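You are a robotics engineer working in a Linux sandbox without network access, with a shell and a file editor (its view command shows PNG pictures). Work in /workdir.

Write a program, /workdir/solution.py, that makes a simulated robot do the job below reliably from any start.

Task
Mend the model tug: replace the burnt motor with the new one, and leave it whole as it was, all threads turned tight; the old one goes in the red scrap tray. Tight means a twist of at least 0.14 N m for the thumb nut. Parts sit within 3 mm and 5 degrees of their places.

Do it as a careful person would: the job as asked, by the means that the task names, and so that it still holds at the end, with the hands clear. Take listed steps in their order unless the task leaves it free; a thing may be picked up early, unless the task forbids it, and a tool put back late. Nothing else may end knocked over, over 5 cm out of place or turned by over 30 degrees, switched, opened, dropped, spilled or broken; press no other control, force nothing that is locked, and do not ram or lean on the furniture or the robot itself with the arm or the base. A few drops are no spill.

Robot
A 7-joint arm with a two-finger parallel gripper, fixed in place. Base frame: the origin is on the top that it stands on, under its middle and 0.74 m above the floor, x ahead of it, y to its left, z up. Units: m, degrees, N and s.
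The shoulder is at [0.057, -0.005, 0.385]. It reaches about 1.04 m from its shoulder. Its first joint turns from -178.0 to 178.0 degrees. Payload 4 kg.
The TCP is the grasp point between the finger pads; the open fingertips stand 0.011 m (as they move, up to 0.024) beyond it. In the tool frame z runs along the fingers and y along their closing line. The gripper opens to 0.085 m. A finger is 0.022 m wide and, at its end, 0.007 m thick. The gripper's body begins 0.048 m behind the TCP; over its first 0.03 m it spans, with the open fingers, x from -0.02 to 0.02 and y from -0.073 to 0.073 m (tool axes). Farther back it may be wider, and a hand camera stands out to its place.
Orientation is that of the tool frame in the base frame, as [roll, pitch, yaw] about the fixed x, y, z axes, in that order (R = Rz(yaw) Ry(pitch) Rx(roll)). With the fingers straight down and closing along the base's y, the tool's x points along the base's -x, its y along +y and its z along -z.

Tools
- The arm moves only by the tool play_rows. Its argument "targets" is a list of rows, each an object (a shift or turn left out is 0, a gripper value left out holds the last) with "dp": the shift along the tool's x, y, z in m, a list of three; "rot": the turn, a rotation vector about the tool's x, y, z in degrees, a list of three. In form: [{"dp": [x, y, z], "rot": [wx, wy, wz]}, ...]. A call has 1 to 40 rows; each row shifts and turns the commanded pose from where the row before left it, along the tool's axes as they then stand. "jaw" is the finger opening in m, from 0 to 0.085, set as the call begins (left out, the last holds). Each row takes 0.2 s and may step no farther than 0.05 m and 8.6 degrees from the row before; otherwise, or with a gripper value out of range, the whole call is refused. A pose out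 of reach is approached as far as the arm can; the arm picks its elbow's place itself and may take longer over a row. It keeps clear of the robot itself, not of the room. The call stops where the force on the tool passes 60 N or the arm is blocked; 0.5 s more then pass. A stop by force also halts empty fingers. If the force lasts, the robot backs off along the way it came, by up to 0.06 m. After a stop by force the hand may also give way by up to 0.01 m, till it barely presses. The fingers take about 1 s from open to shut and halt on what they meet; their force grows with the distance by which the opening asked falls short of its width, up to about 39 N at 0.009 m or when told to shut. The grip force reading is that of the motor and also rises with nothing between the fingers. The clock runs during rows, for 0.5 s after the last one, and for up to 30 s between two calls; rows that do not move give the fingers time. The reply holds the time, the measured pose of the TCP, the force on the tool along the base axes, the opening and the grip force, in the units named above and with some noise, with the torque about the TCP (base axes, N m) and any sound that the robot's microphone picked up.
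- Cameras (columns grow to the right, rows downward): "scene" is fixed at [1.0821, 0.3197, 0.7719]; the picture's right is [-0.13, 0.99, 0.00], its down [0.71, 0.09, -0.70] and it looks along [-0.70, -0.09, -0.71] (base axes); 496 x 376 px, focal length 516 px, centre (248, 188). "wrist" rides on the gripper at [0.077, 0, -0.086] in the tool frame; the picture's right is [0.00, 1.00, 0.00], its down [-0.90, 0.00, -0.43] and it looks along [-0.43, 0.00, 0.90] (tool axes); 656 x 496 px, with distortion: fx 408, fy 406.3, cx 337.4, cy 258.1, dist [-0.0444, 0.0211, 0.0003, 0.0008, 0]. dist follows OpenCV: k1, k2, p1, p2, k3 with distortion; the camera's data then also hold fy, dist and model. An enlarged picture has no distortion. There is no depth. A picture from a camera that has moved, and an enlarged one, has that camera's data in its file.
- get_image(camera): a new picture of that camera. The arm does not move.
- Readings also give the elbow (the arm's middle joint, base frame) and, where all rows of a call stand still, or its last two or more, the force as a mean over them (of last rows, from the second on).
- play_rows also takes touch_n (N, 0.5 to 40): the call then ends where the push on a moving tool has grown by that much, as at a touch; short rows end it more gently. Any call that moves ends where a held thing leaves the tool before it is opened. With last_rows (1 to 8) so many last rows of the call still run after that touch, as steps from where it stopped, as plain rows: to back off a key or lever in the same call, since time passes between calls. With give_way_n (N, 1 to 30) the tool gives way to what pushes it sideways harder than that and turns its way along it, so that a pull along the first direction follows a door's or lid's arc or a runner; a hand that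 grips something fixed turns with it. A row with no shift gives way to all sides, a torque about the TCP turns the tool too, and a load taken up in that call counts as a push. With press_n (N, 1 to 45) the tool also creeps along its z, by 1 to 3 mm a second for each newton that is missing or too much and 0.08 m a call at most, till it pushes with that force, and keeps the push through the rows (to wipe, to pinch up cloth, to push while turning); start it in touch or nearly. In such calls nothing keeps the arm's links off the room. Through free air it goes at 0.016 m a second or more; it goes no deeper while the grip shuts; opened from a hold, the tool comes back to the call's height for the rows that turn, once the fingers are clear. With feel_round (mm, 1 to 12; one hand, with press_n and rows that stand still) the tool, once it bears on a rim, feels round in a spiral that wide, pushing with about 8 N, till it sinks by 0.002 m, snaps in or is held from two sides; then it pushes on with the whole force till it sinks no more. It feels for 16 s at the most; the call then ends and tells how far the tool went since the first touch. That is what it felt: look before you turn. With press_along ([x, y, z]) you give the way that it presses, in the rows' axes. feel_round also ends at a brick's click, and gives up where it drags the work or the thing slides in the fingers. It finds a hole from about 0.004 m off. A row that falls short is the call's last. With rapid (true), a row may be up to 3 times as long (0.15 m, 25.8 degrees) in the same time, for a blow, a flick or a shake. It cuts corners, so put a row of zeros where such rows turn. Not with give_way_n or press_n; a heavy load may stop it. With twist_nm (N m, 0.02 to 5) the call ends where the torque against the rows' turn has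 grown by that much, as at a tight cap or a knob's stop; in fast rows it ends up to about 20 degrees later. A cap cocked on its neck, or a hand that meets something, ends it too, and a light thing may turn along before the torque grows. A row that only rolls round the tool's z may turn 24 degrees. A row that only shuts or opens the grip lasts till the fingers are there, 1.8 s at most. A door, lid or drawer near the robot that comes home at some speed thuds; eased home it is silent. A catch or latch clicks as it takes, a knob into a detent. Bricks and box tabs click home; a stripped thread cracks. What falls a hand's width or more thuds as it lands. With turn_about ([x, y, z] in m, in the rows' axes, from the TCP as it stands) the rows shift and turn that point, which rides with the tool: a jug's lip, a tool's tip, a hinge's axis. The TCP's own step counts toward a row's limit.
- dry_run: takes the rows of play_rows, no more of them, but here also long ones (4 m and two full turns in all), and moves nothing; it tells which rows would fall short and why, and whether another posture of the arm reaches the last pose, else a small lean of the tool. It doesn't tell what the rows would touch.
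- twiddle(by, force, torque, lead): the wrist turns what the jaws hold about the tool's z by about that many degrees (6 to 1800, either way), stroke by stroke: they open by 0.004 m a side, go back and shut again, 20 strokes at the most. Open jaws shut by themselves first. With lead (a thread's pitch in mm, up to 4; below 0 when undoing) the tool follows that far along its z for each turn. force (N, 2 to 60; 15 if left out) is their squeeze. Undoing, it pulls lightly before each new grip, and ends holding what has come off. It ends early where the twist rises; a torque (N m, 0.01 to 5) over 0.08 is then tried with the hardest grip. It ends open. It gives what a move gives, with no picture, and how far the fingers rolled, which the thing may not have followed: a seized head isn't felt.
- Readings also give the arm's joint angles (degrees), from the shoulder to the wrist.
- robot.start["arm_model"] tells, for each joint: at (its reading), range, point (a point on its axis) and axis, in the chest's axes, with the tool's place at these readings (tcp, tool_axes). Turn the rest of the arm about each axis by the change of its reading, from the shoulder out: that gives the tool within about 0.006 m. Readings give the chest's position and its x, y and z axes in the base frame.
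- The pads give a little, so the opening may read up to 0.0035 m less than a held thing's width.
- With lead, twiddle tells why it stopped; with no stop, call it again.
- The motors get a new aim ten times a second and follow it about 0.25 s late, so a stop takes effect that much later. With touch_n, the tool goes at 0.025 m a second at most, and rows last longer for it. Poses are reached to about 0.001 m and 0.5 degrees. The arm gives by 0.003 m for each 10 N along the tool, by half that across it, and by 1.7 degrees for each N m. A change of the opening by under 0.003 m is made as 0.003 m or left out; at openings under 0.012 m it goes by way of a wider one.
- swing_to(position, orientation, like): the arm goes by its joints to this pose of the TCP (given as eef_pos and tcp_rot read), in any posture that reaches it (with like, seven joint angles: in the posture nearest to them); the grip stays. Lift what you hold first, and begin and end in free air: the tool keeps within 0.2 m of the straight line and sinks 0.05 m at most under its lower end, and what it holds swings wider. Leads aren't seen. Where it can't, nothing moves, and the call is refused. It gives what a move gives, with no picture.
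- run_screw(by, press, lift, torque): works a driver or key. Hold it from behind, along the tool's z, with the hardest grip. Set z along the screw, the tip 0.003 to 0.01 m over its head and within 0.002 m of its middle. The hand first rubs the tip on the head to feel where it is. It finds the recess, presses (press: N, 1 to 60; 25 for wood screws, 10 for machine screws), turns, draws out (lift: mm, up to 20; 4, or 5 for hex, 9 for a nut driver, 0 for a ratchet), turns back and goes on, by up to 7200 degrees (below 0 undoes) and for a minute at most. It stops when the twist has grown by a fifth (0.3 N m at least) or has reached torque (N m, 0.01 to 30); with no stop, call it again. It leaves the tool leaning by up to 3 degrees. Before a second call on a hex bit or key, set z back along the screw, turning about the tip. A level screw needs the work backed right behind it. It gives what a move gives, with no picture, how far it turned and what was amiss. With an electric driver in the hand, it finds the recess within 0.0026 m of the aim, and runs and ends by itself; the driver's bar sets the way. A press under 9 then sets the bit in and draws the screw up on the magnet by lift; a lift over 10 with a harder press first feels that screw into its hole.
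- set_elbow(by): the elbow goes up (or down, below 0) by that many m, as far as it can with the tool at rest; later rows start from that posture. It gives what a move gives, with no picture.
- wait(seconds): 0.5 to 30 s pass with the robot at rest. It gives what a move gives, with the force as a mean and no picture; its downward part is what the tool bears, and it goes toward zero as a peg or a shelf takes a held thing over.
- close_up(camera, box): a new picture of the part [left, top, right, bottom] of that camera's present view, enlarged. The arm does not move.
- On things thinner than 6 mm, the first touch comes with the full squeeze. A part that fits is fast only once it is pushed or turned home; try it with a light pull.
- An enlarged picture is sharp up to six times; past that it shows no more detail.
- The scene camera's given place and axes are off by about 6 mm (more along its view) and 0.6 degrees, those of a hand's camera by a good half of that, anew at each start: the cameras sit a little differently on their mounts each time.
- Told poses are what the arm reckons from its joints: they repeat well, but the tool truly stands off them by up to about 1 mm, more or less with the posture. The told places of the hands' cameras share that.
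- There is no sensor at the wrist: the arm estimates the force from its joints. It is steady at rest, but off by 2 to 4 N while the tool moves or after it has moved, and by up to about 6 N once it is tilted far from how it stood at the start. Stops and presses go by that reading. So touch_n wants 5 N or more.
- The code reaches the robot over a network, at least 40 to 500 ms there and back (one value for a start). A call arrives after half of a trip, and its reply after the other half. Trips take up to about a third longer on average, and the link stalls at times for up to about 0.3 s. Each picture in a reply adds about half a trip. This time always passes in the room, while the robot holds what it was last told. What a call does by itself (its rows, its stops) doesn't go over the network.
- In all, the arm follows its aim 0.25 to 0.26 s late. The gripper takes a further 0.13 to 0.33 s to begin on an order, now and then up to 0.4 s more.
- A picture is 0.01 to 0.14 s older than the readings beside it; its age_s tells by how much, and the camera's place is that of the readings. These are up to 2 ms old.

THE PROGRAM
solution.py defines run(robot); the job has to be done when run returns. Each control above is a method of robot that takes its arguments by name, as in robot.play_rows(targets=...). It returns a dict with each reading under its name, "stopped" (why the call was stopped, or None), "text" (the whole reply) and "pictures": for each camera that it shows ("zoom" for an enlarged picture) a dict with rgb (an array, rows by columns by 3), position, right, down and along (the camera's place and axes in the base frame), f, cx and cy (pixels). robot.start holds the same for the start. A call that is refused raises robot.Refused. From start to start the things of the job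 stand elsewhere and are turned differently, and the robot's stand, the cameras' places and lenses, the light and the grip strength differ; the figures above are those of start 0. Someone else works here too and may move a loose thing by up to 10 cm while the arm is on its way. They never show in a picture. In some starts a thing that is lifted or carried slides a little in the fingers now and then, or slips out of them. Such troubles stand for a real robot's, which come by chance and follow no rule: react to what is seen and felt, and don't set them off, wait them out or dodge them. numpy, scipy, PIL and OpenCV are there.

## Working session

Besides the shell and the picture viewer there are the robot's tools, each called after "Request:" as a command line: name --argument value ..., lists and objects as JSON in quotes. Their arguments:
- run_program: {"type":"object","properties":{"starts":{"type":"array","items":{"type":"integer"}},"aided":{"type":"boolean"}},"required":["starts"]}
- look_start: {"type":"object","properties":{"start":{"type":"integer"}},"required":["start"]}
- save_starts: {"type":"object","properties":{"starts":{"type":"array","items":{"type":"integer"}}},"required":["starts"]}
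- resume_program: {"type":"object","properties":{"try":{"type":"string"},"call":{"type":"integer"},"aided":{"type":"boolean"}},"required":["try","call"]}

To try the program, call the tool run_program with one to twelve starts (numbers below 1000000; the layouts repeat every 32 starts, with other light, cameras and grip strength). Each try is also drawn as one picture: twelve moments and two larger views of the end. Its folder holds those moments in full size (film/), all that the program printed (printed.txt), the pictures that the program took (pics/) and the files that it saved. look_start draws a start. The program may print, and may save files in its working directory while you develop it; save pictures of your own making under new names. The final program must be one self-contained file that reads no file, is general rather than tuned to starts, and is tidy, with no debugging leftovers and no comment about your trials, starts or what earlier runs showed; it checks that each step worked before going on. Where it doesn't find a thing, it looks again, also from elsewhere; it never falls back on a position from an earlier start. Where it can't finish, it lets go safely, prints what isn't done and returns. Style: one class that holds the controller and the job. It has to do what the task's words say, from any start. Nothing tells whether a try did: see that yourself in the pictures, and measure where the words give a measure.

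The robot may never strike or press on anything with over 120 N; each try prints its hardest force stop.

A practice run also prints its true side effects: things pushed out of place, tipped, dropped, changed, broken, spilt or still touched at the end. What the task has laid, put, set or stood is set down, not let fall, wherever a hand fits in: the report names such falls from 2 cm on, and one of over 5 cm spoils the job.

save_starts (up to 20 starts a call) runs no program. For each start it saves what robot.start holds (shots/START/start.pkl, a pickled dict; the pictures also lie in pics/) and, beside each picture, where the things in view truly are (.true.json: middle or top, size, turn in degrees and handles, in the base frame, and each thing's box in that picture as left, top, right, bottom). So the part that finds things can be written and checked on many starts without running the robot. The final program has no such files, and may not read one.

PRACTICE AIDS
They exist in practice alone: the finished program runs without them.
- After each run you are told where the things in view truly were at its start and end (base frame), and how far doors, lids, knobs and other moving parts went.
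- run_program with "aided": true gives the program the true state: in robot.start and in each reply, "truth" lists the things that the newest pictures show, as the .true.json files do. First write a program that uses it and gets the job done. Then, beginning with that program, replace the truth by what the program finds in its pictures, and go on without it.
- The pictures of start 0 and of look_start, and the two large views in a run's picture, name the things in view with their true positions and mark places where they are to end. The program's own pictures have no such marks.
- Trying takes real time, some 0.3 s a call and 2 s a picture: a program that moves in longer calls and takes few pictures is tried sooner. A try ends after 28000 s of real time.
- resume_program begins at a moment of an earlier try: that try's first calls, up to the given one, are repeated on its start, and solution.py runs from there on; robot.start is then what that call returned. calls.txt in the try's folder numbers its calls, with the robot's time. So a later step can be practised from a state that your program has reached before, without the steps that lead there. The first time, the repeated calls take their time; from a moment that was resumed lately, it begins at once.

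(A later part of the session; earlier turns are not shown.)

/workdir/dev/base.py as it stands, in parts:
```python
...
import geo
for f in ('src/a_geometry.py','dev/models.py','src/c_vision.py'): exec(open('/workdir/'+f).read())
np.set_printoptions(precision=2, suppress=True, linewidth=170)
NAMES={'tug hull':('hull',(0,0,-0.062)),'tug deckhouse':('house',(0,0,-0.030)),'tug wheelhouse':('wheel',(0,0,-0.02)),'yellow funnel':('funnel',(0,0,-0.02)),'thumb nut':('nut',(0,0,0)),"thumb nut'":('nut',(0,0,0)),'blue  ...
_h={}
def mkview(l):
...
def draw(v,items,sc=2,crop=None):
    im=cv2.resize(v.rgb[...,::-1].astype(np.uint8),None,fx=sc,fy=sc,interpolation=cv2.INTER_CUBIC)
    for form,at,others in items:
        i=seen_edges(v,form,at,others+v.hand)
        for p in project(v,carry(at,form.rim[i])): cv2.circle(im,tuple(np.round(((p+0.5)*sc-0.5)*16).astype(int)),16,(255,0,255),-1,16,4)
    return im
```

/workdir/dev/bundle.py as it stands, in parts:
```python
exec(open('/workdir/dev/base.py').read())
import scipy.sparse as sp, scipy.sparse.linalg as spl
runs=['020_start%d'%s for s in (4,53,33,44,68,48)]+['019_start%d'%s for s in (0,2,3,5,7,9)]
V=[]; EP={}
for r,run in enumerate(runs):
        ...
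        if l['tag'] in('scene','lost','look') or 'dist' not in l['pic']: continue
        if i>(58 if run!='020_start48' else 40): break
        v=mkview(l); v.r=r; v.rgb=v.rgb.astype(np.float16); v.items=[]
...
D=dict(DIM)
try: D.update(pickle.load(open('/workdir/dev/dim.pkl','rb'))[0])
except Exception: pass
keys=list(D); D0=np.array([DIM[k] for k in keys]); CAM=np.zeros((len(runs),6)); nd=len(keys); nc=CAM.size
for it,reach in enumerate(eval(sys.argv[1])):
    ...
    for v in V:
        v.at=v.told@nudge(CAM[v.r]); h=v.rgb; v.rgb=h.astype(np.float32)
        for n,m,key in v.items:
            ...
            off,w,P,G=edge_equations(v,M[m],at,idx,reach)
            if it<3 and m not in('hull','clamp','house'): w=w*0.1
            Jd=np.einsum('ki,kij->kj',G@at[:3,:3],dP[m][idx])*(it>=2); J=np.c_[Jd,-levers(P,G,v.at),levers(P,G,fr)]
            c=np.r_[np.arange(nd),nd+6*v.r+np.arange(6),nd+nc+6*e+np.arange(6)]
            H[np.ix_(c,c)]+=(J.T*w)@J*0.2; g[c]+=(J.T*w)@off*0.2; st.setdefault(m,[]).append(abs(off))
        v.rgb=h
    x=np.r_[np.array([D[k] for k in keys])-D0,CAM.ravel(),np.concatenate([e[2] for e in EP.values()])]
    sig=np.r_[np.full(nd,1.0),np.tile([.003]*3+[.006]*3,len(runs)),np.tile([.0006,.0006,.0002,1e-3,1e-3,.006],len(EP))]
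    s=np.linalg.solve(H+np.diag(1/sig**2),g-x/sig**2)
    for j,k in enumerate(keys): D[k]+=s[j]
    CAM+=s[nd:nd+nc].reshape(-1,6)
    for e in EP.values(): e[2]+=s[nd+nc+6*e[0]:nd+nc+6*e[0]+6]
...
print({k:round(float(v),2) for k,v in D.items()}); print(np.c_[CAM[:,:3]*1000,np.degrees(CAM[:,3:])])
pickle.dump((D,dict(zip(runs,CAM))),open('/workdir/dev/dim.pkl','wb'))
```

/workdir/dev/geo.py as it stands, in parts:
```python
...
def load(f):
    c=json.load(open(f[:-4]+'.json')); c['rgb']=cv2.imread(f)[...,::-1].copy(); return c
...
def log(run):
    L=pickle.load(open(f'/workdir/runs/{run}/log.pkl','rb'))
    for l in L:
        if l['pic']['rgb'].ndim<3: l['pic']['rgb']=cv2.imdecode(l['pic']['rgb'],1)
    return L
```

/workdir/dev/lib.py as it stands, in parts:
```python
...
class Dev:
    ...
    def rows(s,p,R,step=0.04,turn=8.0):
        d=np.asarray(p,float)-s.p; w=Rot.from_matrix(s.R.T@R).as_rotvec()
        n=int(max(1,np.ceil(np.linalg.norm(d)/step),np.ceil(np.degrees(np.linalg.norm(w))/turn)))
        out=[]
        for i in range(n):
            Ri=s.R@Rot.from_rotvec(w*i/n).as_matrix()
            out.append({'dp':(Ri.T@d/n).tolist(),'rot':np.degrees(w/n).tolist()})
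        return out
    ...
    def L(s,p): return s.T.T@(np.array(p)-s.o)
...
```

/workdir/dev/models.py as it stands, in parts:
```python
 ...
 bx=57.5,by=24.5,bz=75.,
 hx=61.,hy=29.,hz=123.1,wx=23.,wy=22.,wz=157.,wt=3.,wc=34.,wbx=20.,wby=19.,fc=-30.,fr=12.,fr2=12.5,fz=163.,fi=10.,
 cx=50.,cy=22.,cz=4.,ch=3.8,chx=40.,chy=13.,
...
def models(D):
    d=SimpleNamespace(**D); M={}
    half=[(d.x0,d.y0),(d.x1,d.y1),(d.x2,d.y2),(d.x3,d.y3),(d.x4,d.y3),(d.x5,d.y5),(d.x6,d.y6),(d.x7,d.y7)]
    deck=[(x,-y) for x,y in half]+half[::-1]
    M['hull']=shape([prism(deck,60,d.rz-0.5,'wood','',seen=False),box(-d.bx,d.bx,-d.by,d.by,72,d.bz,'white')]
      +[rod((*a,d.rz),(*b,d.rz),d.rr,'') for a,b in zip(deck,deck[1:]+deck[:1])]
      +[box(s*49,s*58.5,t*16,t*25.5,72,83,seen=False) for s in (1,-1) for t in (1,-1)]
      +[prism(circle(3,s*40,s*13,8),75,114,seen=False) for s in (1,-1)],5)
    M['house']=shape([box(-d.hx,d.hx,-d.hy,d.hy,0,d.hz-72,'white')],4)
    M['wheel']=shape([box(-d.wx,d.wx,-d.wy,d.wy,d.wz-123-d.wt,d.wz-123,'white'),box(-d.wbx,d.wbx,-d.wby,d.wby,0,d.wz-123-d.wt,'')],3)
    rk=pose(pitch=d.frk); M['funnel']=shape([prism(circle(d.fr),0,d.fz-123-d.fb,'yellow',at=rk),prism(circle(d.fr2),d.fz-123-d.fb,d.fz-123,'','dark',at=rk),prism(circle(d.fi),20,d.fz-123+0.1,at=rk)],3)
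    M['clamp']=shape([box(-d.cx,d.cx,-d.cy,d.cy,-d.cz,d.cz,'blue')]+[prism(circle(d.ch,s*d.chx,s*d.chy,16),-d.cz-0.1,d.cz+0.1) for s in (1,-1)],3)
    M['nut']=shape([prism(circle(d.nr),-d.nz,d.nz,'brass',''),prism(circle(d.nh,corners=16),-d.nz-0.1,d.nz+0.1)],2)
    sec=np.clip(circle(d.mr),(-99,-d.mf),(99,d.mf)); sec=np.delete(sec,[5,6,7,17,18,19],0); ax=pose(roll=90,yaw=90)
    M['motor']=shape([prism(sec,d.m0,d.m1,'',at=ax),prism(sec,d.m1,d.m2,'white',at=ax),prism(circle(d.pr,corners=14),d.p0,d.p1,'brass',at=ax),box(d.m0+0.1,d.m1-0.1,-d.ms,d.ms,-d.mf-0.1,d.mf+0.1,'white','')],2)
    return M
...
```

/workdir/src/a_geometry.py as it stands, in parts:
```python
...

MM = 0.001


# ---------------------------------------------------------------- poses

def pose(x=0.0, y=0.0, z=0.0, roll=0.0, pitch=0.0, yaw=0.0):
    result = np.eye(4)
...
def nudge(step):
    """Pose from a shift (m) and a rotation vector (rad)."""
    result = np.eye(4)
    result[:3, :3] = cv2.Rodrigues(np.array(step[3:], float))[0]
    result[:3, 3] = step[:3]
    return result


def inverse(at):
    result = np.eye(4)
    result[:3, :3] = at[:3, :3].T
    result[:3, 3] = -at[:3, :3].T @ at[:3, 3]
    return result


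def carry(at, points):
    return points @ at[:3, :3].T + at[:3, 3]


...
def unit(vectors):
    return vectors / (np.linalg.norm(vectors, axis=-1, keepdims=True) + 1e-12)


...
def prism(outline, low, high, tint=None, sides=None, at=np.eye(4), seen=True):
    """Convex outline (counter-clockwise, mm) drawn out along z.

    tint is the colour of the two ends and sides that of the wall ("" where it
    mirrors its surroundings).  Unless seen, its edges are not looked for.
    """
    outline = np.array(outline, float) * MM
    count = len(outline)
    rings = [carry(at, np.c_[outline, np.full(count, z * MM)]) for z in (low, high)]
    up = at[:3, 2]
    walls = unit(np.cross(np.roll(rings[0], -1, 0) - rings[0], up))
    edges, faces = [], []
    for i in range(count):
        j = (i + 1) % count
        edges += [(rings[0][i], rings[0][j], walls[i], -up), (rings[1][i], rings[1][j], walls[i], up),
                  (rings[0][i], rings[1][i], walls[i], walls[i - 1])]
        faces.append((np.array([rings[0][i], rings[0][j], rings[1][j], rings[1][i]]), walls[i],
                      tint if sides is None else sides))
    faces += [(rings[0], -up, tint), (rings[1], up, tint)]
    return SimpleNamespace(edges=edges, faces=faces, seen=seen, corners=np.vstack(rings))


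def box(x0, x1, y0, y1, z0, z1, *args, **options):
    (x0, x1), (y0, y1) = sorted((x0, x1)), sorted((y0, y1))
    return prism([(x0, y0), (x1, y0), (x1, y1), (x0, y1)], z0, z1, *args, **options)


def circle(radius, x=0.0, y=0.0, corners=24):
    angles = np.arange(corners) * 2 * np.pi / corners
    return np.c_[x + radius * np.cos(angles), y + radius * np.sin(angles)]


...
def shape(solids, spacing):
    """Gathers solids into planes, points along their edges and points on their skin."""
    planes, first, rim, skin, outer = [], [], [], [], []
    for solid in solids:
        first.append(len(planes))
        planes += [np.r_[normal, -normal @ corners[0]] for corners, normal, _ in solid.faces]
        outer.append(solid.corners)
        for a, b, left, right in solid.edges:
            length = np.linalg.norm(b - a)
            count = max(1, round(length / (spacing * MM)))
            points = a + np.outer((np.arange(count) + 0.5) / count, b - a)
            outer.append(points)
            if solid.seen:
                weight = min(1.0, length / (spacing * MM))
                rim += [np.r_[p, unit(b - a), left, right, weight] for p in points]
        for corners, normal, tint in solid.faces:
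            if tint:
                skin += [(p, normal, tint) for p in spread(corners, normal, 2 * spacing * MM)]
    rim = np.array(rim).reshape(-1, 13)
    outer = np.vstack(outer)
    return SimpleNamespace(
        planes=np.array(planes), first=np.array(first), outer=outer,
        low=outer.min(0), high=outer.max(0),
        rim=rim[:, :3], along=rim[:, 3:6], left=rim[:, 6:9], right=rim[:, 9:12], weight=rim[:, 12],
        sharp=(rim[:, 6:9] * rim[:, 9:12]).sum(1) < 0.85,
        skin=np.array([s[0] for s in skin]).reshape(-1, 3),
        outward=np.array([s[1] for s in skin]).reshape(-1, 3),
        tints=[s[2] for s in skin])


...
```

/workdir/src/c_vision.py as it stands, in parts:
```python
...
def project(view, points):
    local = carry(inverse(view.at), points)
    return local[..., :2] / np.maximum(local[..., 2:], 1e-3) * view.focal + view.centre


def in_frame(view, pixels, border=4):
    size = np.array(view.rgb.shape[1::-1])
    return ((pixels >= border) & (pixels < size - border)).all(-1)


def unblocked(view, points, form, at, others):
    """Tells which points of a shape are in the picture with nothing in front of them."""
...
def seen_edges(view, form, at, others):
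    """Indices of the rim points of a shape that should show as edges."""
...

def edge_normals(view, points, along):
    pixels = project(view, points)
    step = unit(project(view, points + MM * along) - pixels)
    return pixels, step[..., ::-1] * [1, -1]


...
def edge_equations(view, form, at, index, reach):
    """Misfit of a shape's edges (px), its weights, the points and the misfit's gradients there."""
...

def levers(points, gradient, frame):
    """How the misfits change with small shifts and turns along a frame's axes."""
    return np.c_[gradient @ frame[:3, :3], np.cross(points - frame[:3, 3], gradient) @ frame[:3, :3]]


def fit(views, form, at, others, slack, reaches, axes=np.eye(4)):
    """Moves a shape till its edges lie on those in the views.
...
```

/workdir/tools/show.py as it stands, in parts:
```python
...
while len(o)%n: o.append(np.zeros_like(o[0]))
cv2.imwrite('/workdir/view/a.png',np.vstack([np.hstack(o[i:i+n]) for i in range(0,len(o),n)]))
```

```bash
cd /workdir; cat > /tmp/a.py <<'E'
exec(open('/workdir/dev/base.py').read())
D,CAM=pickle.load(open('/workdir/dev/dim.pkl','rb')); M=models(D)
run='020_start4'; L=geo.log(run); out=[]
print({k:v for k,v in L[2]['pic'].items() if k!='rgb'})
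for i in (0,2,3,4,5,6,11,12,13,14,19,24,25,30,31,37,44,51):
    v=mkview(L[i]); v.at=v.told@nudge(CAM[run]); m,at,_=v.truth['tug hull']
    others=[(M[m2],a2,0.0005) for n2,(m2,a2,_) in v.truth.items() if m2!='hull']
    a=fit([v],M[m],at,others,(3,3,2,.3,.3,2),(6,4,3,2,2))
    idx=seen_edges(v,M[m],a,others+v.hand); off,w,P,G=edge_equations(v,M[m],a,idx,2)
    print(i,v.tag,(a-at)[:3,3]*1000,Rotation.from_matrix(a[:3,:3]@at[:3,:3].T).as_rotvec(degrees=True),np.median(abs(off)).round(2),L[i]['pic']['age_s'])
    if i in(13,11):
        im=draw(v,[(M[m],a,others)],4)
        out.append(im[100:1100,800:1800] if i==13 else im[400:1400,100:1100])
cv2.imwrite('view/a.png',np.hstack(out))
E
python3 /tmp/a.py
```

```text
{'position': array([ 0.59, -0.14,  0.3 ]), 'right': array([-0., -1.,  0.]), 'down': array([-0.9 ,  0.  ,  0.43]), 'along': array([-0.43, -0.  , -0.9 ]), 'f': 408.0, 'cx': 337.4, 'cy': 258.1, 'fy': 406.3, 'dist': array([-0.04,  0.02,  0.  ,  0.  ,  0.  ]), 'model': 'radial', 'age_s': 0.03}
0 high [0.66 0.36 2.31] [ 0.01  0.03 -0.03] 0.68 0.054
2 closed [ 1.29 -0.    0.71] [ 0.02 -0.05  0.05] 0.8 0.03
3 closed [-0.86  0.01  1.04] [ 0.03  0.05 -0.63] 0.78 0.03
4 closed [ 1.25 -0.31  0.92] [-0.02  0.03 -0.17] 0.6 0.036
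5 look tug deckhouse [ 1.18  0.23 -0.07] [ 0.01 -0.06  0.16] 0.78 0.056
6 pre tug deckhouse [-0.01  0.49  1.86] [ 0.01 -0.02 -0.18] 0.34 0.025
11 open [-0.49  0.46 -0.28] [0.18 0.1  0.3 ] 0.5 0.054
12 open [ 0.83 -0.41  2.  ] [-0.07  0.01 -0.11] 0.78 0.051
13 open [0.06 0.61 1.49] [-0.   -0.09 -0.14] 0.35 0.05
14 nut at [0.73 0.16 0.52] [-0.01 -0.11 -0.17] 0.21 0.051
19 nut at [-0.41 -0.57  0.7 ] [ 0.    0.05 -0.14] 0.5 0.045
24 look blue motor clamp [-0.9   0.42  1.67] [ 0.   -0.16 -0.24] 0.31 0.054
25 pre blue motor clamp [-0.34  0.26  1.02] [-0.   -0.38 -0.19] 0.31 0.054
30 look burnt motor [1.62 0.49 0.69] [ 0.03 -0.11 -0.12] 0.57 0.047
31 pre burnt motor [-0.11  0.2   0.71] [-0.03 -0.33 -0.17] 0.29 0.026
37 bed [-0.89  0.33  1.3 ] [ 0.03 -0.26 -0.21] 0.27 0.057
44 bed motor [-0.96  0.18  0.87] [ 0.01 -0.25 -0.19] 0.23 0.044
51 bed clamp [-0.96  0.23  1.21] [ 0.01 -0.25 -0.22] 0.27 0.03
```

View /workdir/view/a.png

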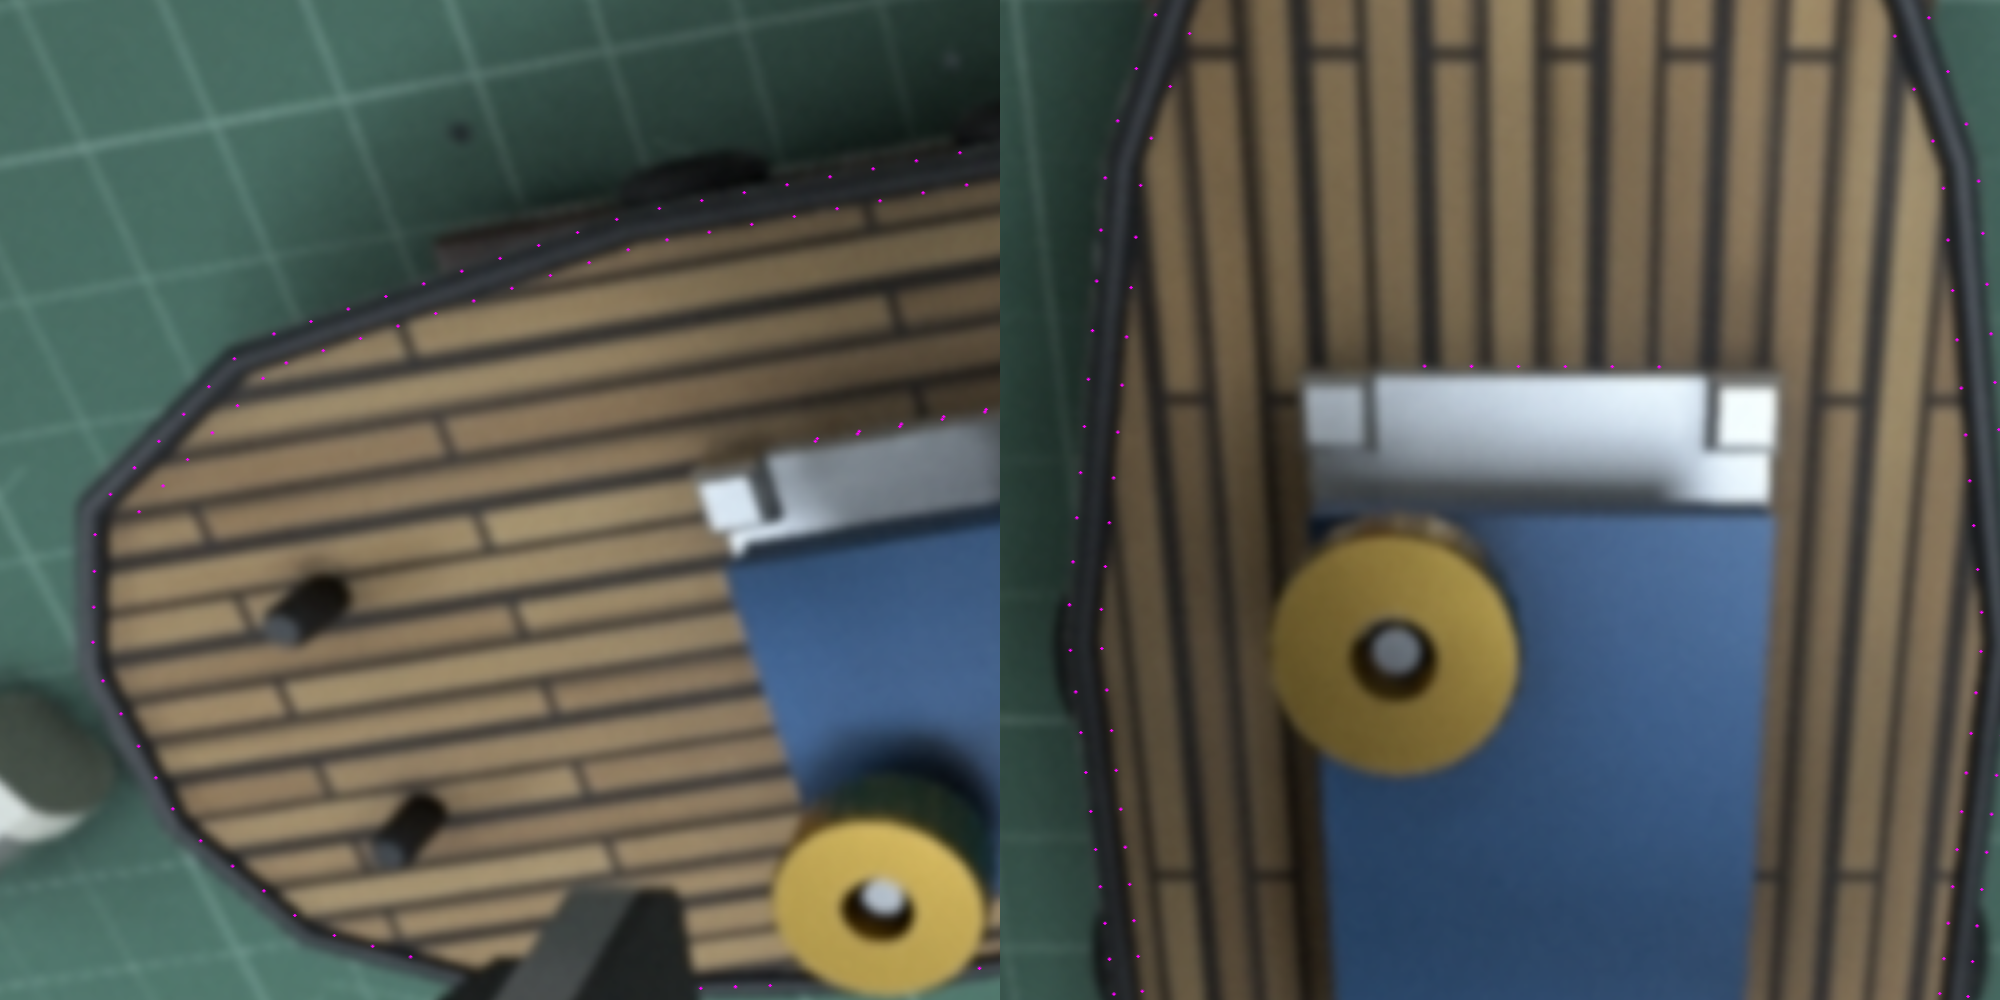

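```bash
cd /workdir; python3 - <<'E'
s=open('src/a_geometry.py').read()
s=s.replace('''MM = 0.001
''','''MM = 0.001

# The way in RGB in which a face of each tint stands out from what is around it.
CONTRAST = {"dark": (-1, -1, -1), "white": (1, 1, 2), "blue": (-1, 0, 1), "brass": (2, 0, -2),
            "yellow": (2, 0, -2), "red": (1, -1, 0)}
''')
old=s[s.index("    edges, faces = [], []"):s.index("def box(")]
new='''    faces = [(np.array([rings[0][i - 1], rings[0][i], rings[1][i], rings[1][i - 1]]), walls[i - 1],
              tint if sides is None else sides) for i in range(count)]
    bottom, top = (rings[0], -up, tint), (rings[1], up, tint)
    edges = []
    for i in range(count):
        edges += [(rings[0][i - 1], rings[0][i], faces[i], bottom), (rings[1][i - 1], rings[1][i], faces[i], top),
                  (rings[0][i - 1], rings[1][i - 1], faces[i], faces[i - 1])]
    return SimpleNamespace(edges=edges, faces=faces + [bottom, top], seen=seen, corners=np.vstack(rings))


'''
s=s.replace(old,new)
s=s.replace("""                rim += [np.r_[p, unit(b - a), left, right, weight] for p in points]""","""                keys = [CONTRAST.get(face[2], (0, 0, 0)) for face in (left, right)]
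                rim += [np.r_[p, unit(b - a), left[1], right[1], weight, keys[0], keys[1]] for p in points]""")
s=s.replace("reshape(-1, 13)","reshape(-1, 19)").replace("""weight=rim[:, 12],
""","""weight=rim[:, 12],
        left_key=rim[:, 13:16], right_key=rim[:, 16:19],
""")
open('src/a_geometry.py','w').write(s)
s=open('src/c_vision.py').read()
old=s[s.index("def edge_normals"):s.index("def levers")]
new='''def expected_edges(view, form, at, index):
    """Pixels of some rim points, the normals there and the change of colour along these."""
    points = carry(at, form.rim[index])
    pixels = project(view, points)
    normals = unit(project(view, points + MM * form.along[index] @ at[:3, :3].T) - pixels)[:, ::-1] * [1, -1]
    rays = carry(inverse(at), view.at[:3, 3]) - form.rim[index]
    left, right = form.left[index], form.right[index]
    sees_left, sees_right = ((rays * face).sum(1, keepdims=True) > 0 for face in (left, right))
    both = sees_left & sees_right
    inward = np.where(both, left - right, -left - right) @ at[:3, :3].T
    key = form.left_key[index] * sees_left + form.right_key[index] * sees_right * np.where(both, -1, 1)
    side = ((project(view, points + MM * inward) - pixels) * normals).sum(1, keepdims=True)
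    return pixels, normals, unit(key) * np.sign(side)


def match_edges(view, pixels, normals, keys, reach):
    """Looks across each expected edge for the real one: its offset in pixels and its strength."""
    steps = np.arange(-reach - 2, reach + 3)
    lines = pixels[:, None] + steps[:, None] * normals[:, None]
    sideways = normals[:, None, ::-1] * [1, -1]
    colours = sum(cv2.remap(view.rgb, (lines + k * sideways).astype(np.float32), None,
                            cv2.INTER_LINEAR, borderMode=cv2.BORDER_REPLICATE) for k in (-1.5, 0, 1.5)) / 3
    change = (colours[:, 2:] - colours[:, :-2]) / 2
    slope = np.linalg.norm(change, axis=2)
    before, here, after = slope[:, :-2], slope[:, 1:-1], slope[:, 2:]
    agrees = np.clip(1 + 4 * (unit(change[:, 1:-1]) * keys[:, None]).sum(2), 0.05, 1)
    strength = here ** 2 / (here ** 2 + 16) * agrees * (here >= np.maximum(before, after))
    worth = strength * here / (here + 6) * np.exp(-0.5 * (steps[2:-2] / reach) ** 2)
    chosen = np.arange(len(pixels)), worth.argmax(1)
    before, here, after = before[chosen], here[chosen], after[chosen]
    fine = 0.5 * (before - after) / np.minimum(before - 2 * here + after, -1e-6)
    return steps[2:-2][chosen[1]] + np.clip(fine, -0.5, 0.5), strength[chosen]


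def edge_equations(view, form, at, index, reach):
    """Misfit of a shape's edges (px), its weights, the points and the misfit's gradients there."""
    points = carry(at, form.rim[index])
    pixels, normals, keys = expected_edges(view, form, at, index)
    offset, strength = match_edges(view, pixels, normals, keys, reach)
    local = carry(inverse(view.at), points)
    across = normals * view.focal / local[:, 2:]
    gradient = np.c_[across, -(across * local[:, :2]).sum(1) / local[:, 2]] @ view.at[:3, :3].T
    weight = form.weight[index] * strength / (1 + (offset / (0.5 * reach)) ** 2) ** 2
    return offset, weight, points, gradient


'''
open('src/c_vision.py','w').write(s.replace(old,new))
s=open('dev/models.py').read()
s=s.replace("d.rr,'')","d.rr,'dark')").replace("box(-d.bx,d.bx,-d.by,d.by,72,d.bz,'white')","box(-d.bx,d.bx,-d.by,d.by,72,75,'white','')")
open('dev/models.py','w').write(s)
s=open('dev/bundle.py').read()
# per-view jitter, eliminated by Schur complement
s=s.replace("v.at=v.told@nudge(CAM[v.r]); h=v.rgb","v.jit=getattr(v,'jit',np.zeros(6)); v.at=v.told@nudge(CAM[v.r]+v.jit); rows=[]; h=v.rgb")
s=s.replace("""            H[np.ix_(c,c)]+=(J.T*w)@J*0.2; g[c]+=(J.T*w)@off*0.2; st.setdefault(m,[]).append(abs(off))
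""","""            H[np.ix_(c,c)]+=(J.T*w)@J*0.2; g[c]+=(J.T*w)@off*0.2; st.setdefault(m,[]).append(abs(off)); rows.append((c,J,w*0.2,off))
        A=np.diag(1/JS**2); b=-v.jit/JS**2; B=np.zeros((6,N))
        for c,J,w,off in rows:
            Jv=J[:,nd:nd+6]; A=A+(Jv.T*w)@Jv; b=b+(Jv.T*w)@off; B[:,c]+=(Jv.T*w)@J
        c=np.flatnonzero(B.any(0)); B=B[:,c]; Ai=np.linalg.inv(A); H[np.ix_(c,c)]-=B.T@Ai@B; g[c]-=B.T@Ai@b; v.back=(Ai,b,B,c)
""")
s=s.replace("    CAM+=s[nd:nd+nc]","    for v in V: Ai,b,B,c=v.back; v.jit+=Ai@(b-B@s[c])\n    CAM+=s[nd:nd+nc]").replace("V=[]; EP={}","V=[]; EP={}; JS=np.array([.0003]*3+[.001]*3)")
s=s.replace("pickle.dump((D,dict(zip(runs,CAM)))","J=np.array([v.jit for v in V]); print('jit',J.std(0)*[1000,1000,1000,57,57,57])\npickle.dump((D,dict(zip(runs,CAM)))")
s=s.replace("(4,53,33,44,68,48)","(4,53,33,44,48)").replace("(0,2,3,5,7,9)","(0,2,3,5)")
open('dev/bundle.py','w').write(s)
E
rm dev/dim.pkl; time python3 dev/bundle.py "[12,10,8,8,6,5,4,4,3,3,3,2,2,2]"
```

```text
327 225
12 {'hull': 2.8, 'house': 4.09, 'wheel': 4.16, 'funnel': 3.7, 'motor': 3.05, 'nut': 3.7, 'clamp': 3.41}
10 {'hull': 2.16, 'house': 2.38, 'wheel': 3.04, 'funnel': 2.91, 'motor': 2.13, 'nut': 2.59, 'clamp': 1.77}
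8 {'hull': 1.97, 'house': 1.77, 'wheel': 2.43, 'funnel': 2.38, 'motor': 1.7, 'nut': 2.04, 'clamp': 1.12}
8 {'hull': 1.84, 'house': 1.49, 'wheel': 2.23, 'funnel': 2.07, 'motor': 1.42, 'nut': 1.83, 'clamp': 0.91}
6 {'hull': 1.68, 'house': 1.21, 'wheel': 1.46, 'funnel': 1.41, 'motor': 1.0, 'nut': 1.16, 'clamp': 0.75}
5 {'hull': 1.62, 'house': 1.05, 'wheel': 1.19, 'funnel': 1.13, 'motor': 0.85, 'nut': 0.98, 'clamp': 0.63}
4 {'hull': 1.44, 'house': 0.91, 'wheel': 1.05, 'funnel': 0.94, 'motor': 0.73, 'nut': 0.85, 'clamp': 0.49}
4 {'hull': 1.42, 'house': 0.83, 'wheel': 0.95, 'funnel': 0.79, 'motor': 0.65, 'nut': 0.78, 'clamp': 0.44}
3 {'hull': 1.25, 'house': 0.73, 'wheel': 0.78, 'funnel': 0.65, 'motor': 0.56, 'nut': 0.69, 'clamp': 0.39}
3 {'hull': 1.24, 'house': 0.67, 'wheel': 0.64, 'funnel': 0.55, 'motor': 0.53, 'nut': 0.64, 'clamp': 0.36}
3 {'hull': 1.21, 'house': 0.61, 'wheel': 0.9, 'funnel': 0.47, 'motor': 0.51, 'nut': 0.57, 'clamp': 0.34}
2 {'hull': 1.04, 'house': 0.52, 'wheel': 0.81, 'funnel': 0.42, 'motor': 0.45, 'nut': 0.51, 'clamp': 0.32}
2 {'hull': 0.99, 'house': 0.51, 'wheel': 0.8, 'funnel': 0.4, 'motor': 0.43, 'nut': 0.48, 'clamp': 0.31}
2 {'hull': 0.93, 'house': 0.5, 'wheel': 0.8, 'funnel': 0.38, 'motor': 0.42, 'nut': 0.45, 'clamp': 0.29}
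{'x0': -143.06, 'x1': -133.39, 'x2': -108.02, 'x3': -57.95, 'x4': 29.43, 'x5': 79.75, 'x6': 116.62, 'x7': 141.09, 'y0': 12.04, 'y1': 31.05, 'y2': 45.47, 'y3': 51.31, 'y5': 41.19, 'y6': 23.53, 'y7': 3.91, 'rz': 72.51, 'rr': 0.97, 'bx': 59.14, 'by': 24.75, 'bz': 75.0, 'hx': 61.0, 'hy': 29.0, 'hz': 122.17, 'wx': 23.01, 'wy': 22.22, 'wz': 156.67, 'wt': 0.05, 'wc': 34.0, 'wbx': 19.42, 'wby': 18.66, 'fc': -30.0, 'fr': 13.37, 'fr2': 13.64, 'fz': 162.72, 'fi': 11.26, 'cx': 49.94, 'cy': 21.97, 'cz': 3.94, 'ch': 3.63, 'chx': 39.9, 'chy': 12.99, 'nr': 10.94, 'nh': 3.79, 'nz': 7.04, 'm0': -20.48, 'm1': 11.44, 'm2': 19.38, 'mr': 11.79, 'mf': 9.77, 'p0': -31.56, 'p1': -24.48, 'pr': 4.05, 'ms': 6.09, 'frk': 0.06, 'fb': 8.05}
[[-0.08  1.16 -5.64  0.4   0.28 -0.1 ]
 [ 0.43 -1.48  2.81 -0.25 -0.32 -0.08]
 [-2.76 -0.26  3.72  0.35  0.18  0.09]
 [ 2.76 -1.44  5.61 -0.13 -0.22 -0.04]
 [ 3.33 -0.29  1.71  0.23 -0.29 -0.23]
 [-1.72  1.19  5.08 -0.22 -0.11  0.18]
 [ 0.4   2.56 -3.48  0.14  0.06  0.16]
 [ 2.01  0.07  4.9   0.43 -0.12  0.1 ]
 [ 1.1   2.18 -0.12  0.1  -0.23 -0.27]]
jit [0.16 0.14 0.11 0.02 0.02 0.01]
real	2m45.055s
user	2m51.206s
sys	0m1.683s
```

```bash
cd /workdir; cat > /tmp/a.py <<'E'
exec(open('/workdir/dev/base.py').read())
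D,CAM=pickle.load(open('/workdir/dev/dim.pkl','rb')); M=models(D)
run='020_start33'; L=geo.log(run); out=[]
for i in (11,12,13,56):
    v=mkview(L[i]); v.at=v.told@nudge(CAM[run]); m,at,_=v.truth['tug hull']; k=5000
    X,Y=np.meshgrid(np.arange(-0.16,0.16,1/k),np.arange(0.062,-0.062,-1/k))
    uv=project(v,carry(at,np.stack([X,Y,0*X+0.072],-1))).astype(np.float32)
    im=cv2.remap(v.rgb[...,::-1],uv,None,cv2.INTER_CUBIC).clip(0,255).astype(np.uint8)
    for j in range(8):
        x=D['x%d'%j]; y=D['y%d'%(3 if j==4 else j)]
        for s in (1,-1): cv2.circle(im,(int((x+160)*5),int((62-s*y)*5)),2,(255,0,255),-1)
    for x in np.arange(-0.15,0.16,0.01): cv2.line(im,(int((x+0.16)*k),0),(int((x+0.16)*k),8),(255,0,255)); cv2.putText(im,str(round(x*1000)),(int((x+0.16)*k)-10,20),0,0.35,(255,255,0))
    out.append(im)
cv2.imwrite('view/a.png',np.vstack([out[0],out[1],out[3]]))
E
python3 /tmp/a.py
```

```text
(no output)
```

View /workdir/view/a.png

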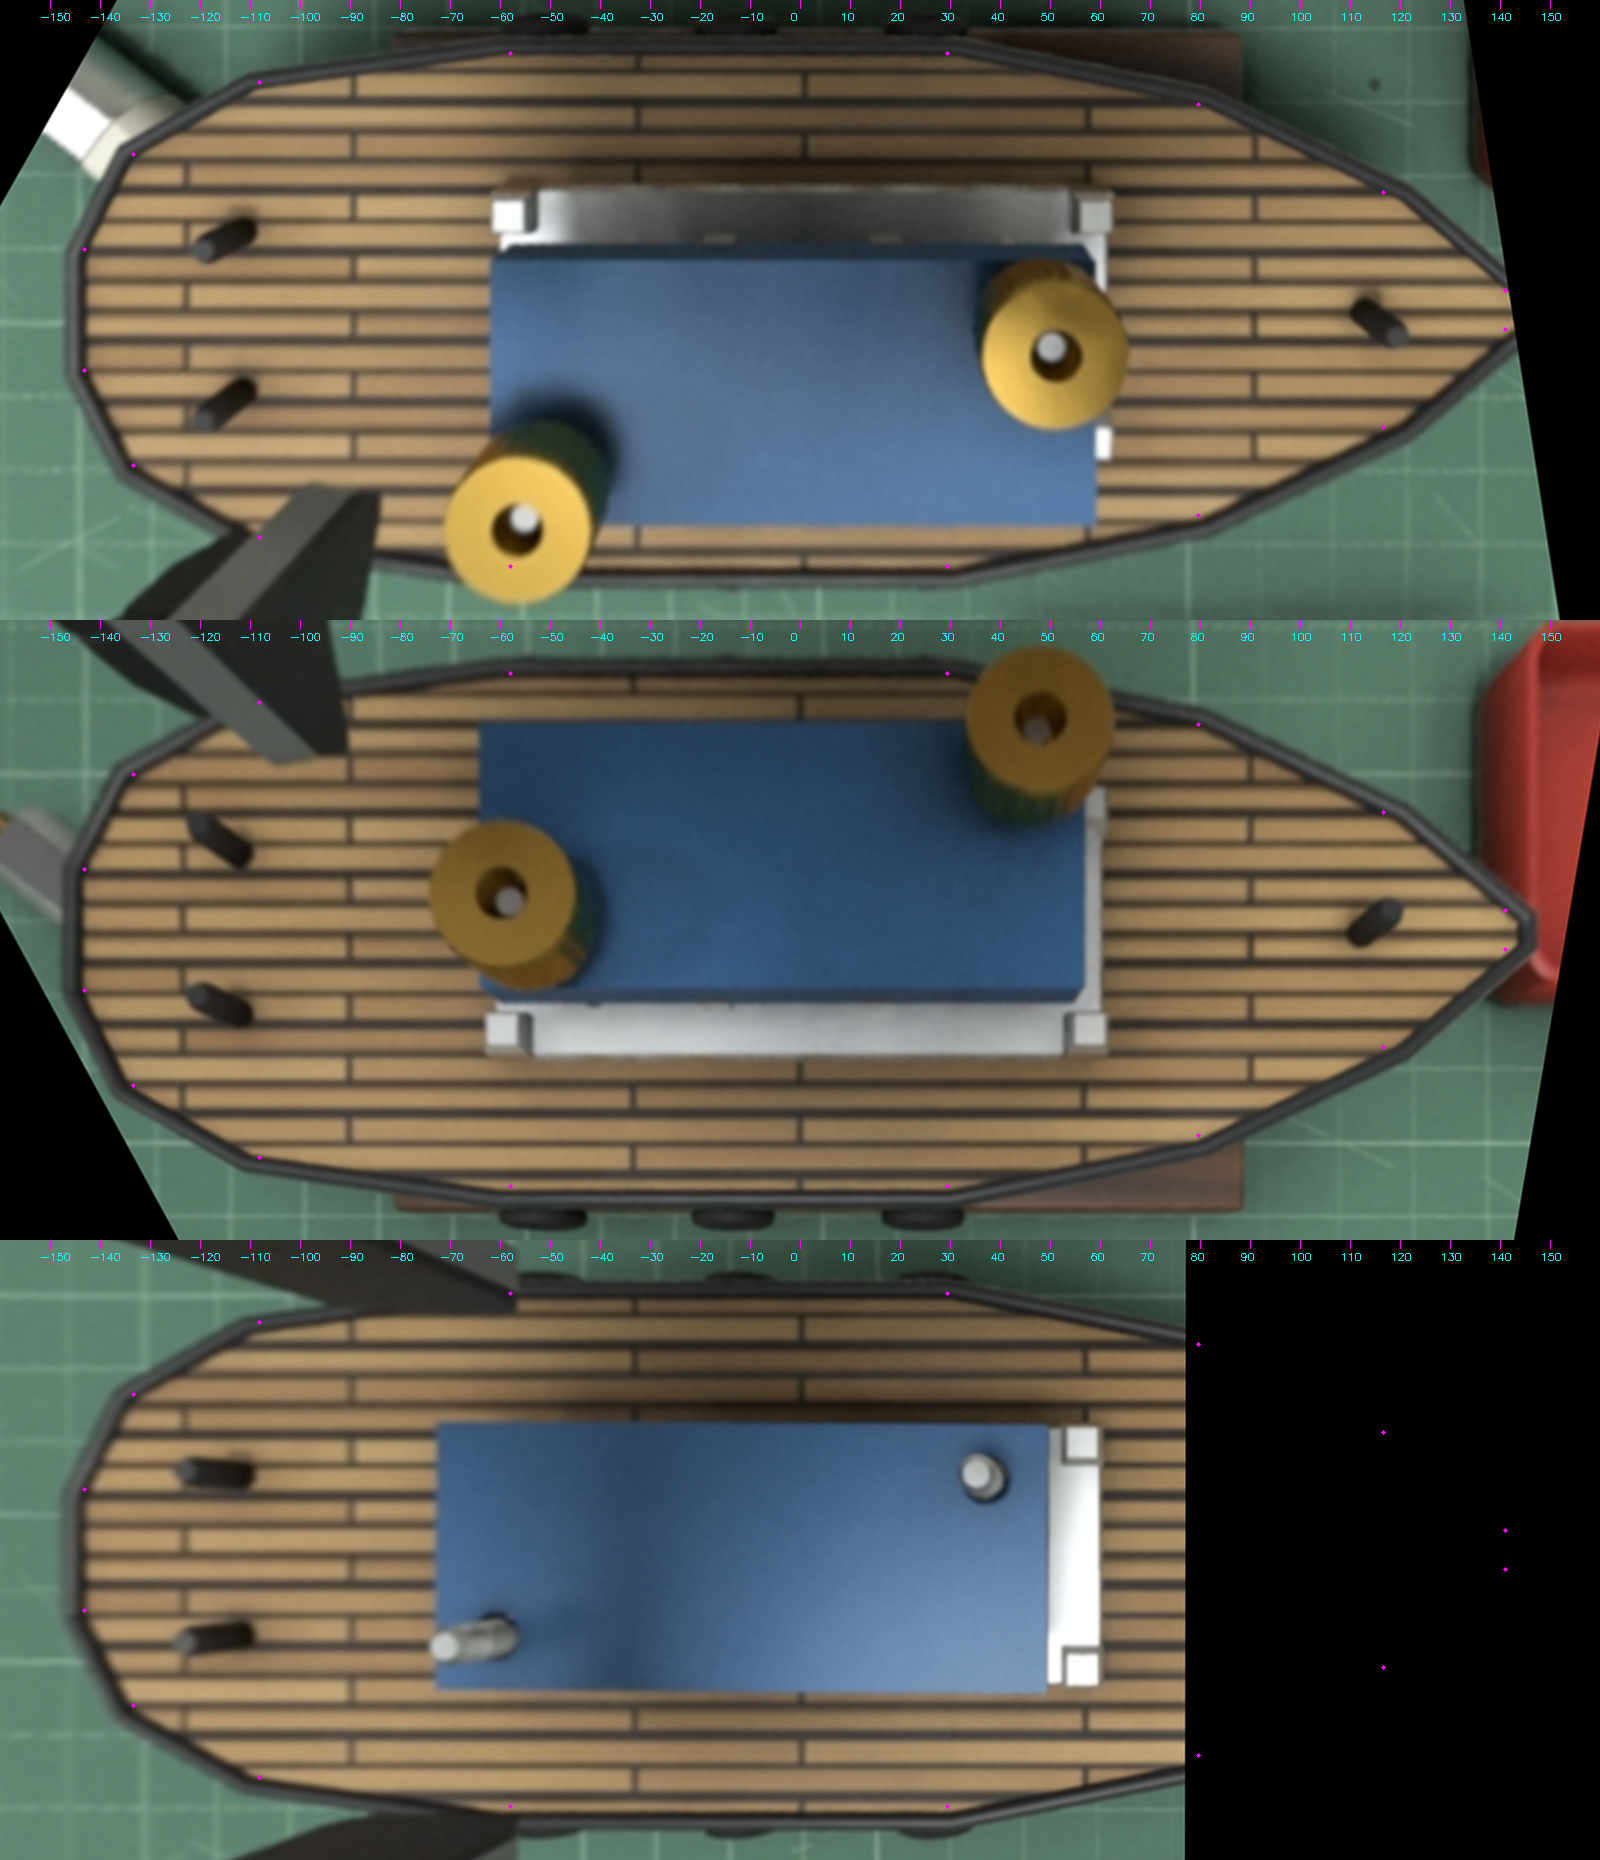

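```bash
cd /workdir; python3 - <<'E'
import re
s=open('dev/models.py').read()
s=re.sub(r" x0=.*\n bx=.*\n"," x0=-145.,x1=-135.,x2=-110.,x3=-60.,x4=31.,x5=81.,x6=120.,x7=145.,y0=12.,y1=32.,y2=47.,y3=54.,y5=43.5,y6=24.,y7=3.5,rz=71.5,rr=2.,\n bx=60.,by=25.6,bz=75.,\n",s)
s=s.replace("hx=61.,hy=29.,hz=123.1","hx=63.2,hy=28.9,hz=123.1").replace("fr=12.,fr2=12.5,fz=163.,fi=10.","fr=13.4,fr2=13.6,fz=163.,fi=11.2").replace("m0=-19.","m0=-20.").replace("pr=3.5","pr=4.").replace("wt=3.","wt=2.5").replace("60,d.rz-0.5","60,71.9").replace("box(s*49,s*58.5,t*16,t*25.5,72,83,seen=False)","box(s*52,s*60.5,t*18,t*26.2,72,82,seen=False)")
s=s.replace("for s in (1,-1)],5)","for s in (1,-1)]+[prism(circle(3,x,y,8),72,85,seen=False) for x,y in((113,0),(-112,16),(-112,-16))],5)")
open('dev/models.py','w').write(s)
s=open('dev/bundle.py').read()
s=s.replace("""try: D.update(pickle.load(open('/workdir/dev/dim.pkl','rb'))[0])
except Exception: pass
""","old=pickle.load(open('/workdir/dev/dim.pkl','rb'))\n").replace("CAM=np.zeros((len(runs),6))","CAM=np.array([old[1].get(r,np.zeros(6)) for r in runs])").replace("if it<3 and","if it<0 and").replace("*(it>=2)","*(it>=1)")
s=s.replace("sig=np.r_[np.full(nd,1.0),","sig=np.r_[[0.01 if k in('wt',) else 1.0 for k in keys],")
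open('dev/bundle.py','w').write(s)
E
time python3 dev/bundle.py "[6,5,4,4,3,3,3,3,2,2,2,2]" | tail -16
```

```text
3 {'hull': 0.31, 'house': 0.27, 'wheel': 0.39, 'funnel': 0.23, 'motor': 0.32, 'nut': 0.29, 'clamp': 0.2}
2 {'hull': 0.29, 'house': 0.27, 'wheel': 0.35, 'funnel': 0.22, 'motor': 0.31, 'nut': 0.29, 'clamp': 0.2}
2 {'hull': 0.27, 'house': 0.26, 'wheel': 0.33, 'funnel': 0.22, 'motor': 0.31, 'nut': 0.29, 'clamp': 0.2}
2 {'hull': 0.27, 'house': 0.25, 'wheel': 0.31, 'funnel': 0.22, 'motor': 0.31, 'nut': 0.29, 'clamp': 0.19}
2 {'hull': 0.27, 'house': 0.25, 'wheel': 0.31, 'funnel': 0.22, 'motor': 0.32, 'nut': 0.28, 'clamp': 0.19}
{'x0': -144.9, 'x1': -134.82, 'x2': -109.91, 'x3': -60.29, 'x4': 29.85, 'x5': 80.19, 'x6': 120.13, 'x7': 144.76, 'y0': 11.97, 'y1': 31.96, 'y2': 45.96, 'y3': 52.93, 'y5': 42.81, 'y6': 23.8, 'y7': 2.77, 'rz': 72.19, 'rr': 1.85, 'bx': 59.29, 'by': 24.92, 'bz': 75.0, 'hx': 63.38, 'hy': 28.88, 'hz': 122.35, 'wx': 22.81, 'wy': 21.82, 'wz': 157.72, 'wt': 2.5, 'wc': 34.0, 'wbx': 18.69, 'wby': 19.58, 'fc': -30.0, 'fr': 13.4, 'fr2': 13.68, 'fz': 162.89, 'fi': 11.27, 'cx': 49.93, 'cy': 21.96, 'cz': 3.9, 'ch': 3.58, 'chx': 39.84, 'chy': 12.94, 'nr': 10.94, 'nh': 3.83, 'nz': 6.96, 'm0': -20.9, 'm1': 11.15, 'm2': 19.04, 'mr': 11.83, 'mf': 9.71, 'p0': -31.97, 'p1': -24.89, 'pr': 4.09, 'ms': 6.1, 'frk': -0.02, 'fb': 7.73}
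[[-0.02  1.35 -6.69  0.43  0.26 -0.1 ]
 [ 0.47 -1.38  2.66 -0.21 -0.32 -0.07]
 [-3.4  -0.61  4.08  0.24  0.23  0.06]
 [ 3.03 -1.63  6.23 -0.21 -0.23 -0.1 ]
 [ 4.19 -0.35  1.4   0.21 -0.39 -0.22]
 [-2.11  1.4   6.56 -0.24 -0.07  0.31]
 [ 1.16  2.6  -6.86  0.03 -0.08 -0.08]
 [ 1.92 -0.13  4.91  0.47 -0.03  0.1 ]
 [ 1.07  2.31 -0.24  0.13 -0.22 -0.26]]
jit [0.13 0.12 0.09 0.01 0.02 0.01]
real	2m29.885s
user	2m28.865s
sys	0m1.554s
```

```bash
cd /workdir
cat > /tmp/a.py <<'E'
exec(open('/workdir/dev/base.py').read())
import matplotlib; matplotlib.use('Agg'); import matplotlib.pyplot as plt
D,CAM=pickle.load(open('/workdir/dev/dim.pkl','rb')); M=models(D); S={}
for run in CAM:
    for i,l in enumerate(geo.log(run)):
        if 'dist' not in l['pic'] or i>58 or i%2: continue
        v=mkview(l); v.at=v.told@nudge(CAM[run]); c=np.log(v.rgb+6).reshape(-1,3)[::7]
        g=c[(c[:,1]-c[:,0]>0.2)&(c[:,1]-c[:,2]>0)&(c[:,1]>3.8)]; ref=np.median(g,0)
        S.setdefault('ref',[]).append([ref]); S.setdefault('mat',[]).append(g[::400]-ref)
        for n,(m,at,tilt) in v.truth.items():
            f=M[m]; others=[(M[m2],a2,0.002) for n2,(m2,a2,_) in v.truth.items() if n2!=n and m2!='hull']
            P=carry(at,f.skin); ok=(unit(v.at[:3,3]-P)*(f.outward@at[:3,:3].T)).sum(1)>0.3; ok&=unblocked(v,P,f,at,others+v.hand)
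            for t in set(f.tints):
                k=ok&(np.array(f.tints)==t)
                if k.any():
                    uv=project(v,P[k]).round().astype(int); col=np.log(v.rgb[uv[:,1],uv[:,0]]+6)-ref
                    S.setdefault((m if n!='burnt motor' else 'burnt')+' '+t,[]).append(col[np.random.permutation(len(col))[:12]])
        t=l['truth'].get('red scrap tray')
        if t:
            uv=project(v,np.array(t['centre'])+np.random.uniform(-.03,.03,(10,3))*[1,1,0]); uv=uv[in_frame(v,uv)&(uv[:,1]<300)].astype(int); S.setdefault('red',[]).append(np.log(v.rgb[uv[:,1],uv[:,0]]+6)-ref)
fig,ax=plt.subplots(1,2,figsize=(18,9))
for k,(n,a) in enumerate(sorted(S.items())):
    a=np.vstack(a); f=np.c_[a[:,0]-a[:,1],a[:,2]-a[:,1],a[:,1]]
    print('%-14s'%n,len(a),np.percentile(f,10,0),np.median(f,0),np.percentile(f,90,0))
    if n!='ref': ax[0].plot(f[:500,0]*0+f[np.random.permutation(len(f))[:500]].T[0]*0,f[:500,1]*np.nan); f=f[np.random.permutation(len(f))[:500]]; ax[0].plot(f[:,0],f[:,1],'.',ms=3,color=plt.cm.tab20(k),label=n); ax[1].plot(f[:,0]-f[:,1],f[:,2],'.',ms=3,color=plt.cm.tab20(k))
ax[0].legend(markerscale=4); plt.tight_layout(); plt.savefig('view/a.png',dpi=90)
E
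python3 /tmp/a.py
```

```text
Traceback (most recent call last):
  File "/tmp/a.py", line 2, in <module>
    import matplotlib; matplotlib.use('Agg'); import matplotlib.pyplot as plt
    ^^^^^^^^^^^^^^^^^
ModuleNotFoundError: No module named 'matplotlib'
```

```bash
cd /workdir; sed -i '/matplotlib/d;/^fig,ax/d;/ax\[0\]/d' /tmp/a.py; python3 /tmp/a.py
```

```text
burnt brass    185 [ 0.42 -0.65 -0.55] [ 0.53 -0.48 -0.21] [ 0.61 -0.22  0.48]
burnt white    242 [ 0.34 -0.01 -1.29] [ 0.4   0.08 -0.76] [ 0.52  0.11 -0.44]
clamp blue     1256 [-0.21  0.36 -0.66] [-0.1   0.45 -0.19] [0.05 0.5  0.07]
funnel dark    255 [ 0.25  0.04 -1.23] [ 0.31  0.07 -0.97] [ 0.35  0.1  -0.61]
funnel yellow  731 [ 0.46 -0.69 -0.8 ] [ 0.51 -0.48 -0.39] [ 0.54 -0.26  0.03]
house white    1741 [ 0.18 -0.06 -0.68] [0.31 0.04 0.05] [0.34 0.08 0.69]
hull dark      1810 [ 0.19 -0.06 -1.12] [ 0.29  0.11 -0.72] [ 0.44  0.16 -0.29]
hull white     766 [ 0.28  0.1  -0.16] [0.29 0.14 0.31] [0.3  0.16 0.79]
hull wood      1744 [ 0.43 -0.19 -0.65] [ 0.47 -0.13 -0.13] [ 0.5  -0.05  0.17]
mat            8817 [-0.02 -0.02 -0.35] [-0. -0. -0.] [0.03 0.01 0.18]
motor brass    721 [ 0.3  -0.67 -0.54] [ 0.44 -0.44 -0.17] [ 0.53 -0.08  0.37]
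motor white    944 [ 0.26  0.   -0.29] [0.3  0.09 0.28] [0.34 0.15 0.8 ]
nut brass      2129 [ 0.35 -0.62 -0.28] [ 0.48 -0.54  0.32] [ 0.54 -0.34  0.75]
red            86 [ 0.46  0.02 -1.19] [ 0.86  0.09 -0.58] [ 1.01  0.11 -0.31]
ref            195 [-0.35 -0.18  4.36] [-0.3  -0.15  4.67] [-0.25 -0.09  4.91]
wheel white    753 [ 0.31  0.03 -0.13] [0.32 0.06 0.42] [0.34 0.08 0.61]
```

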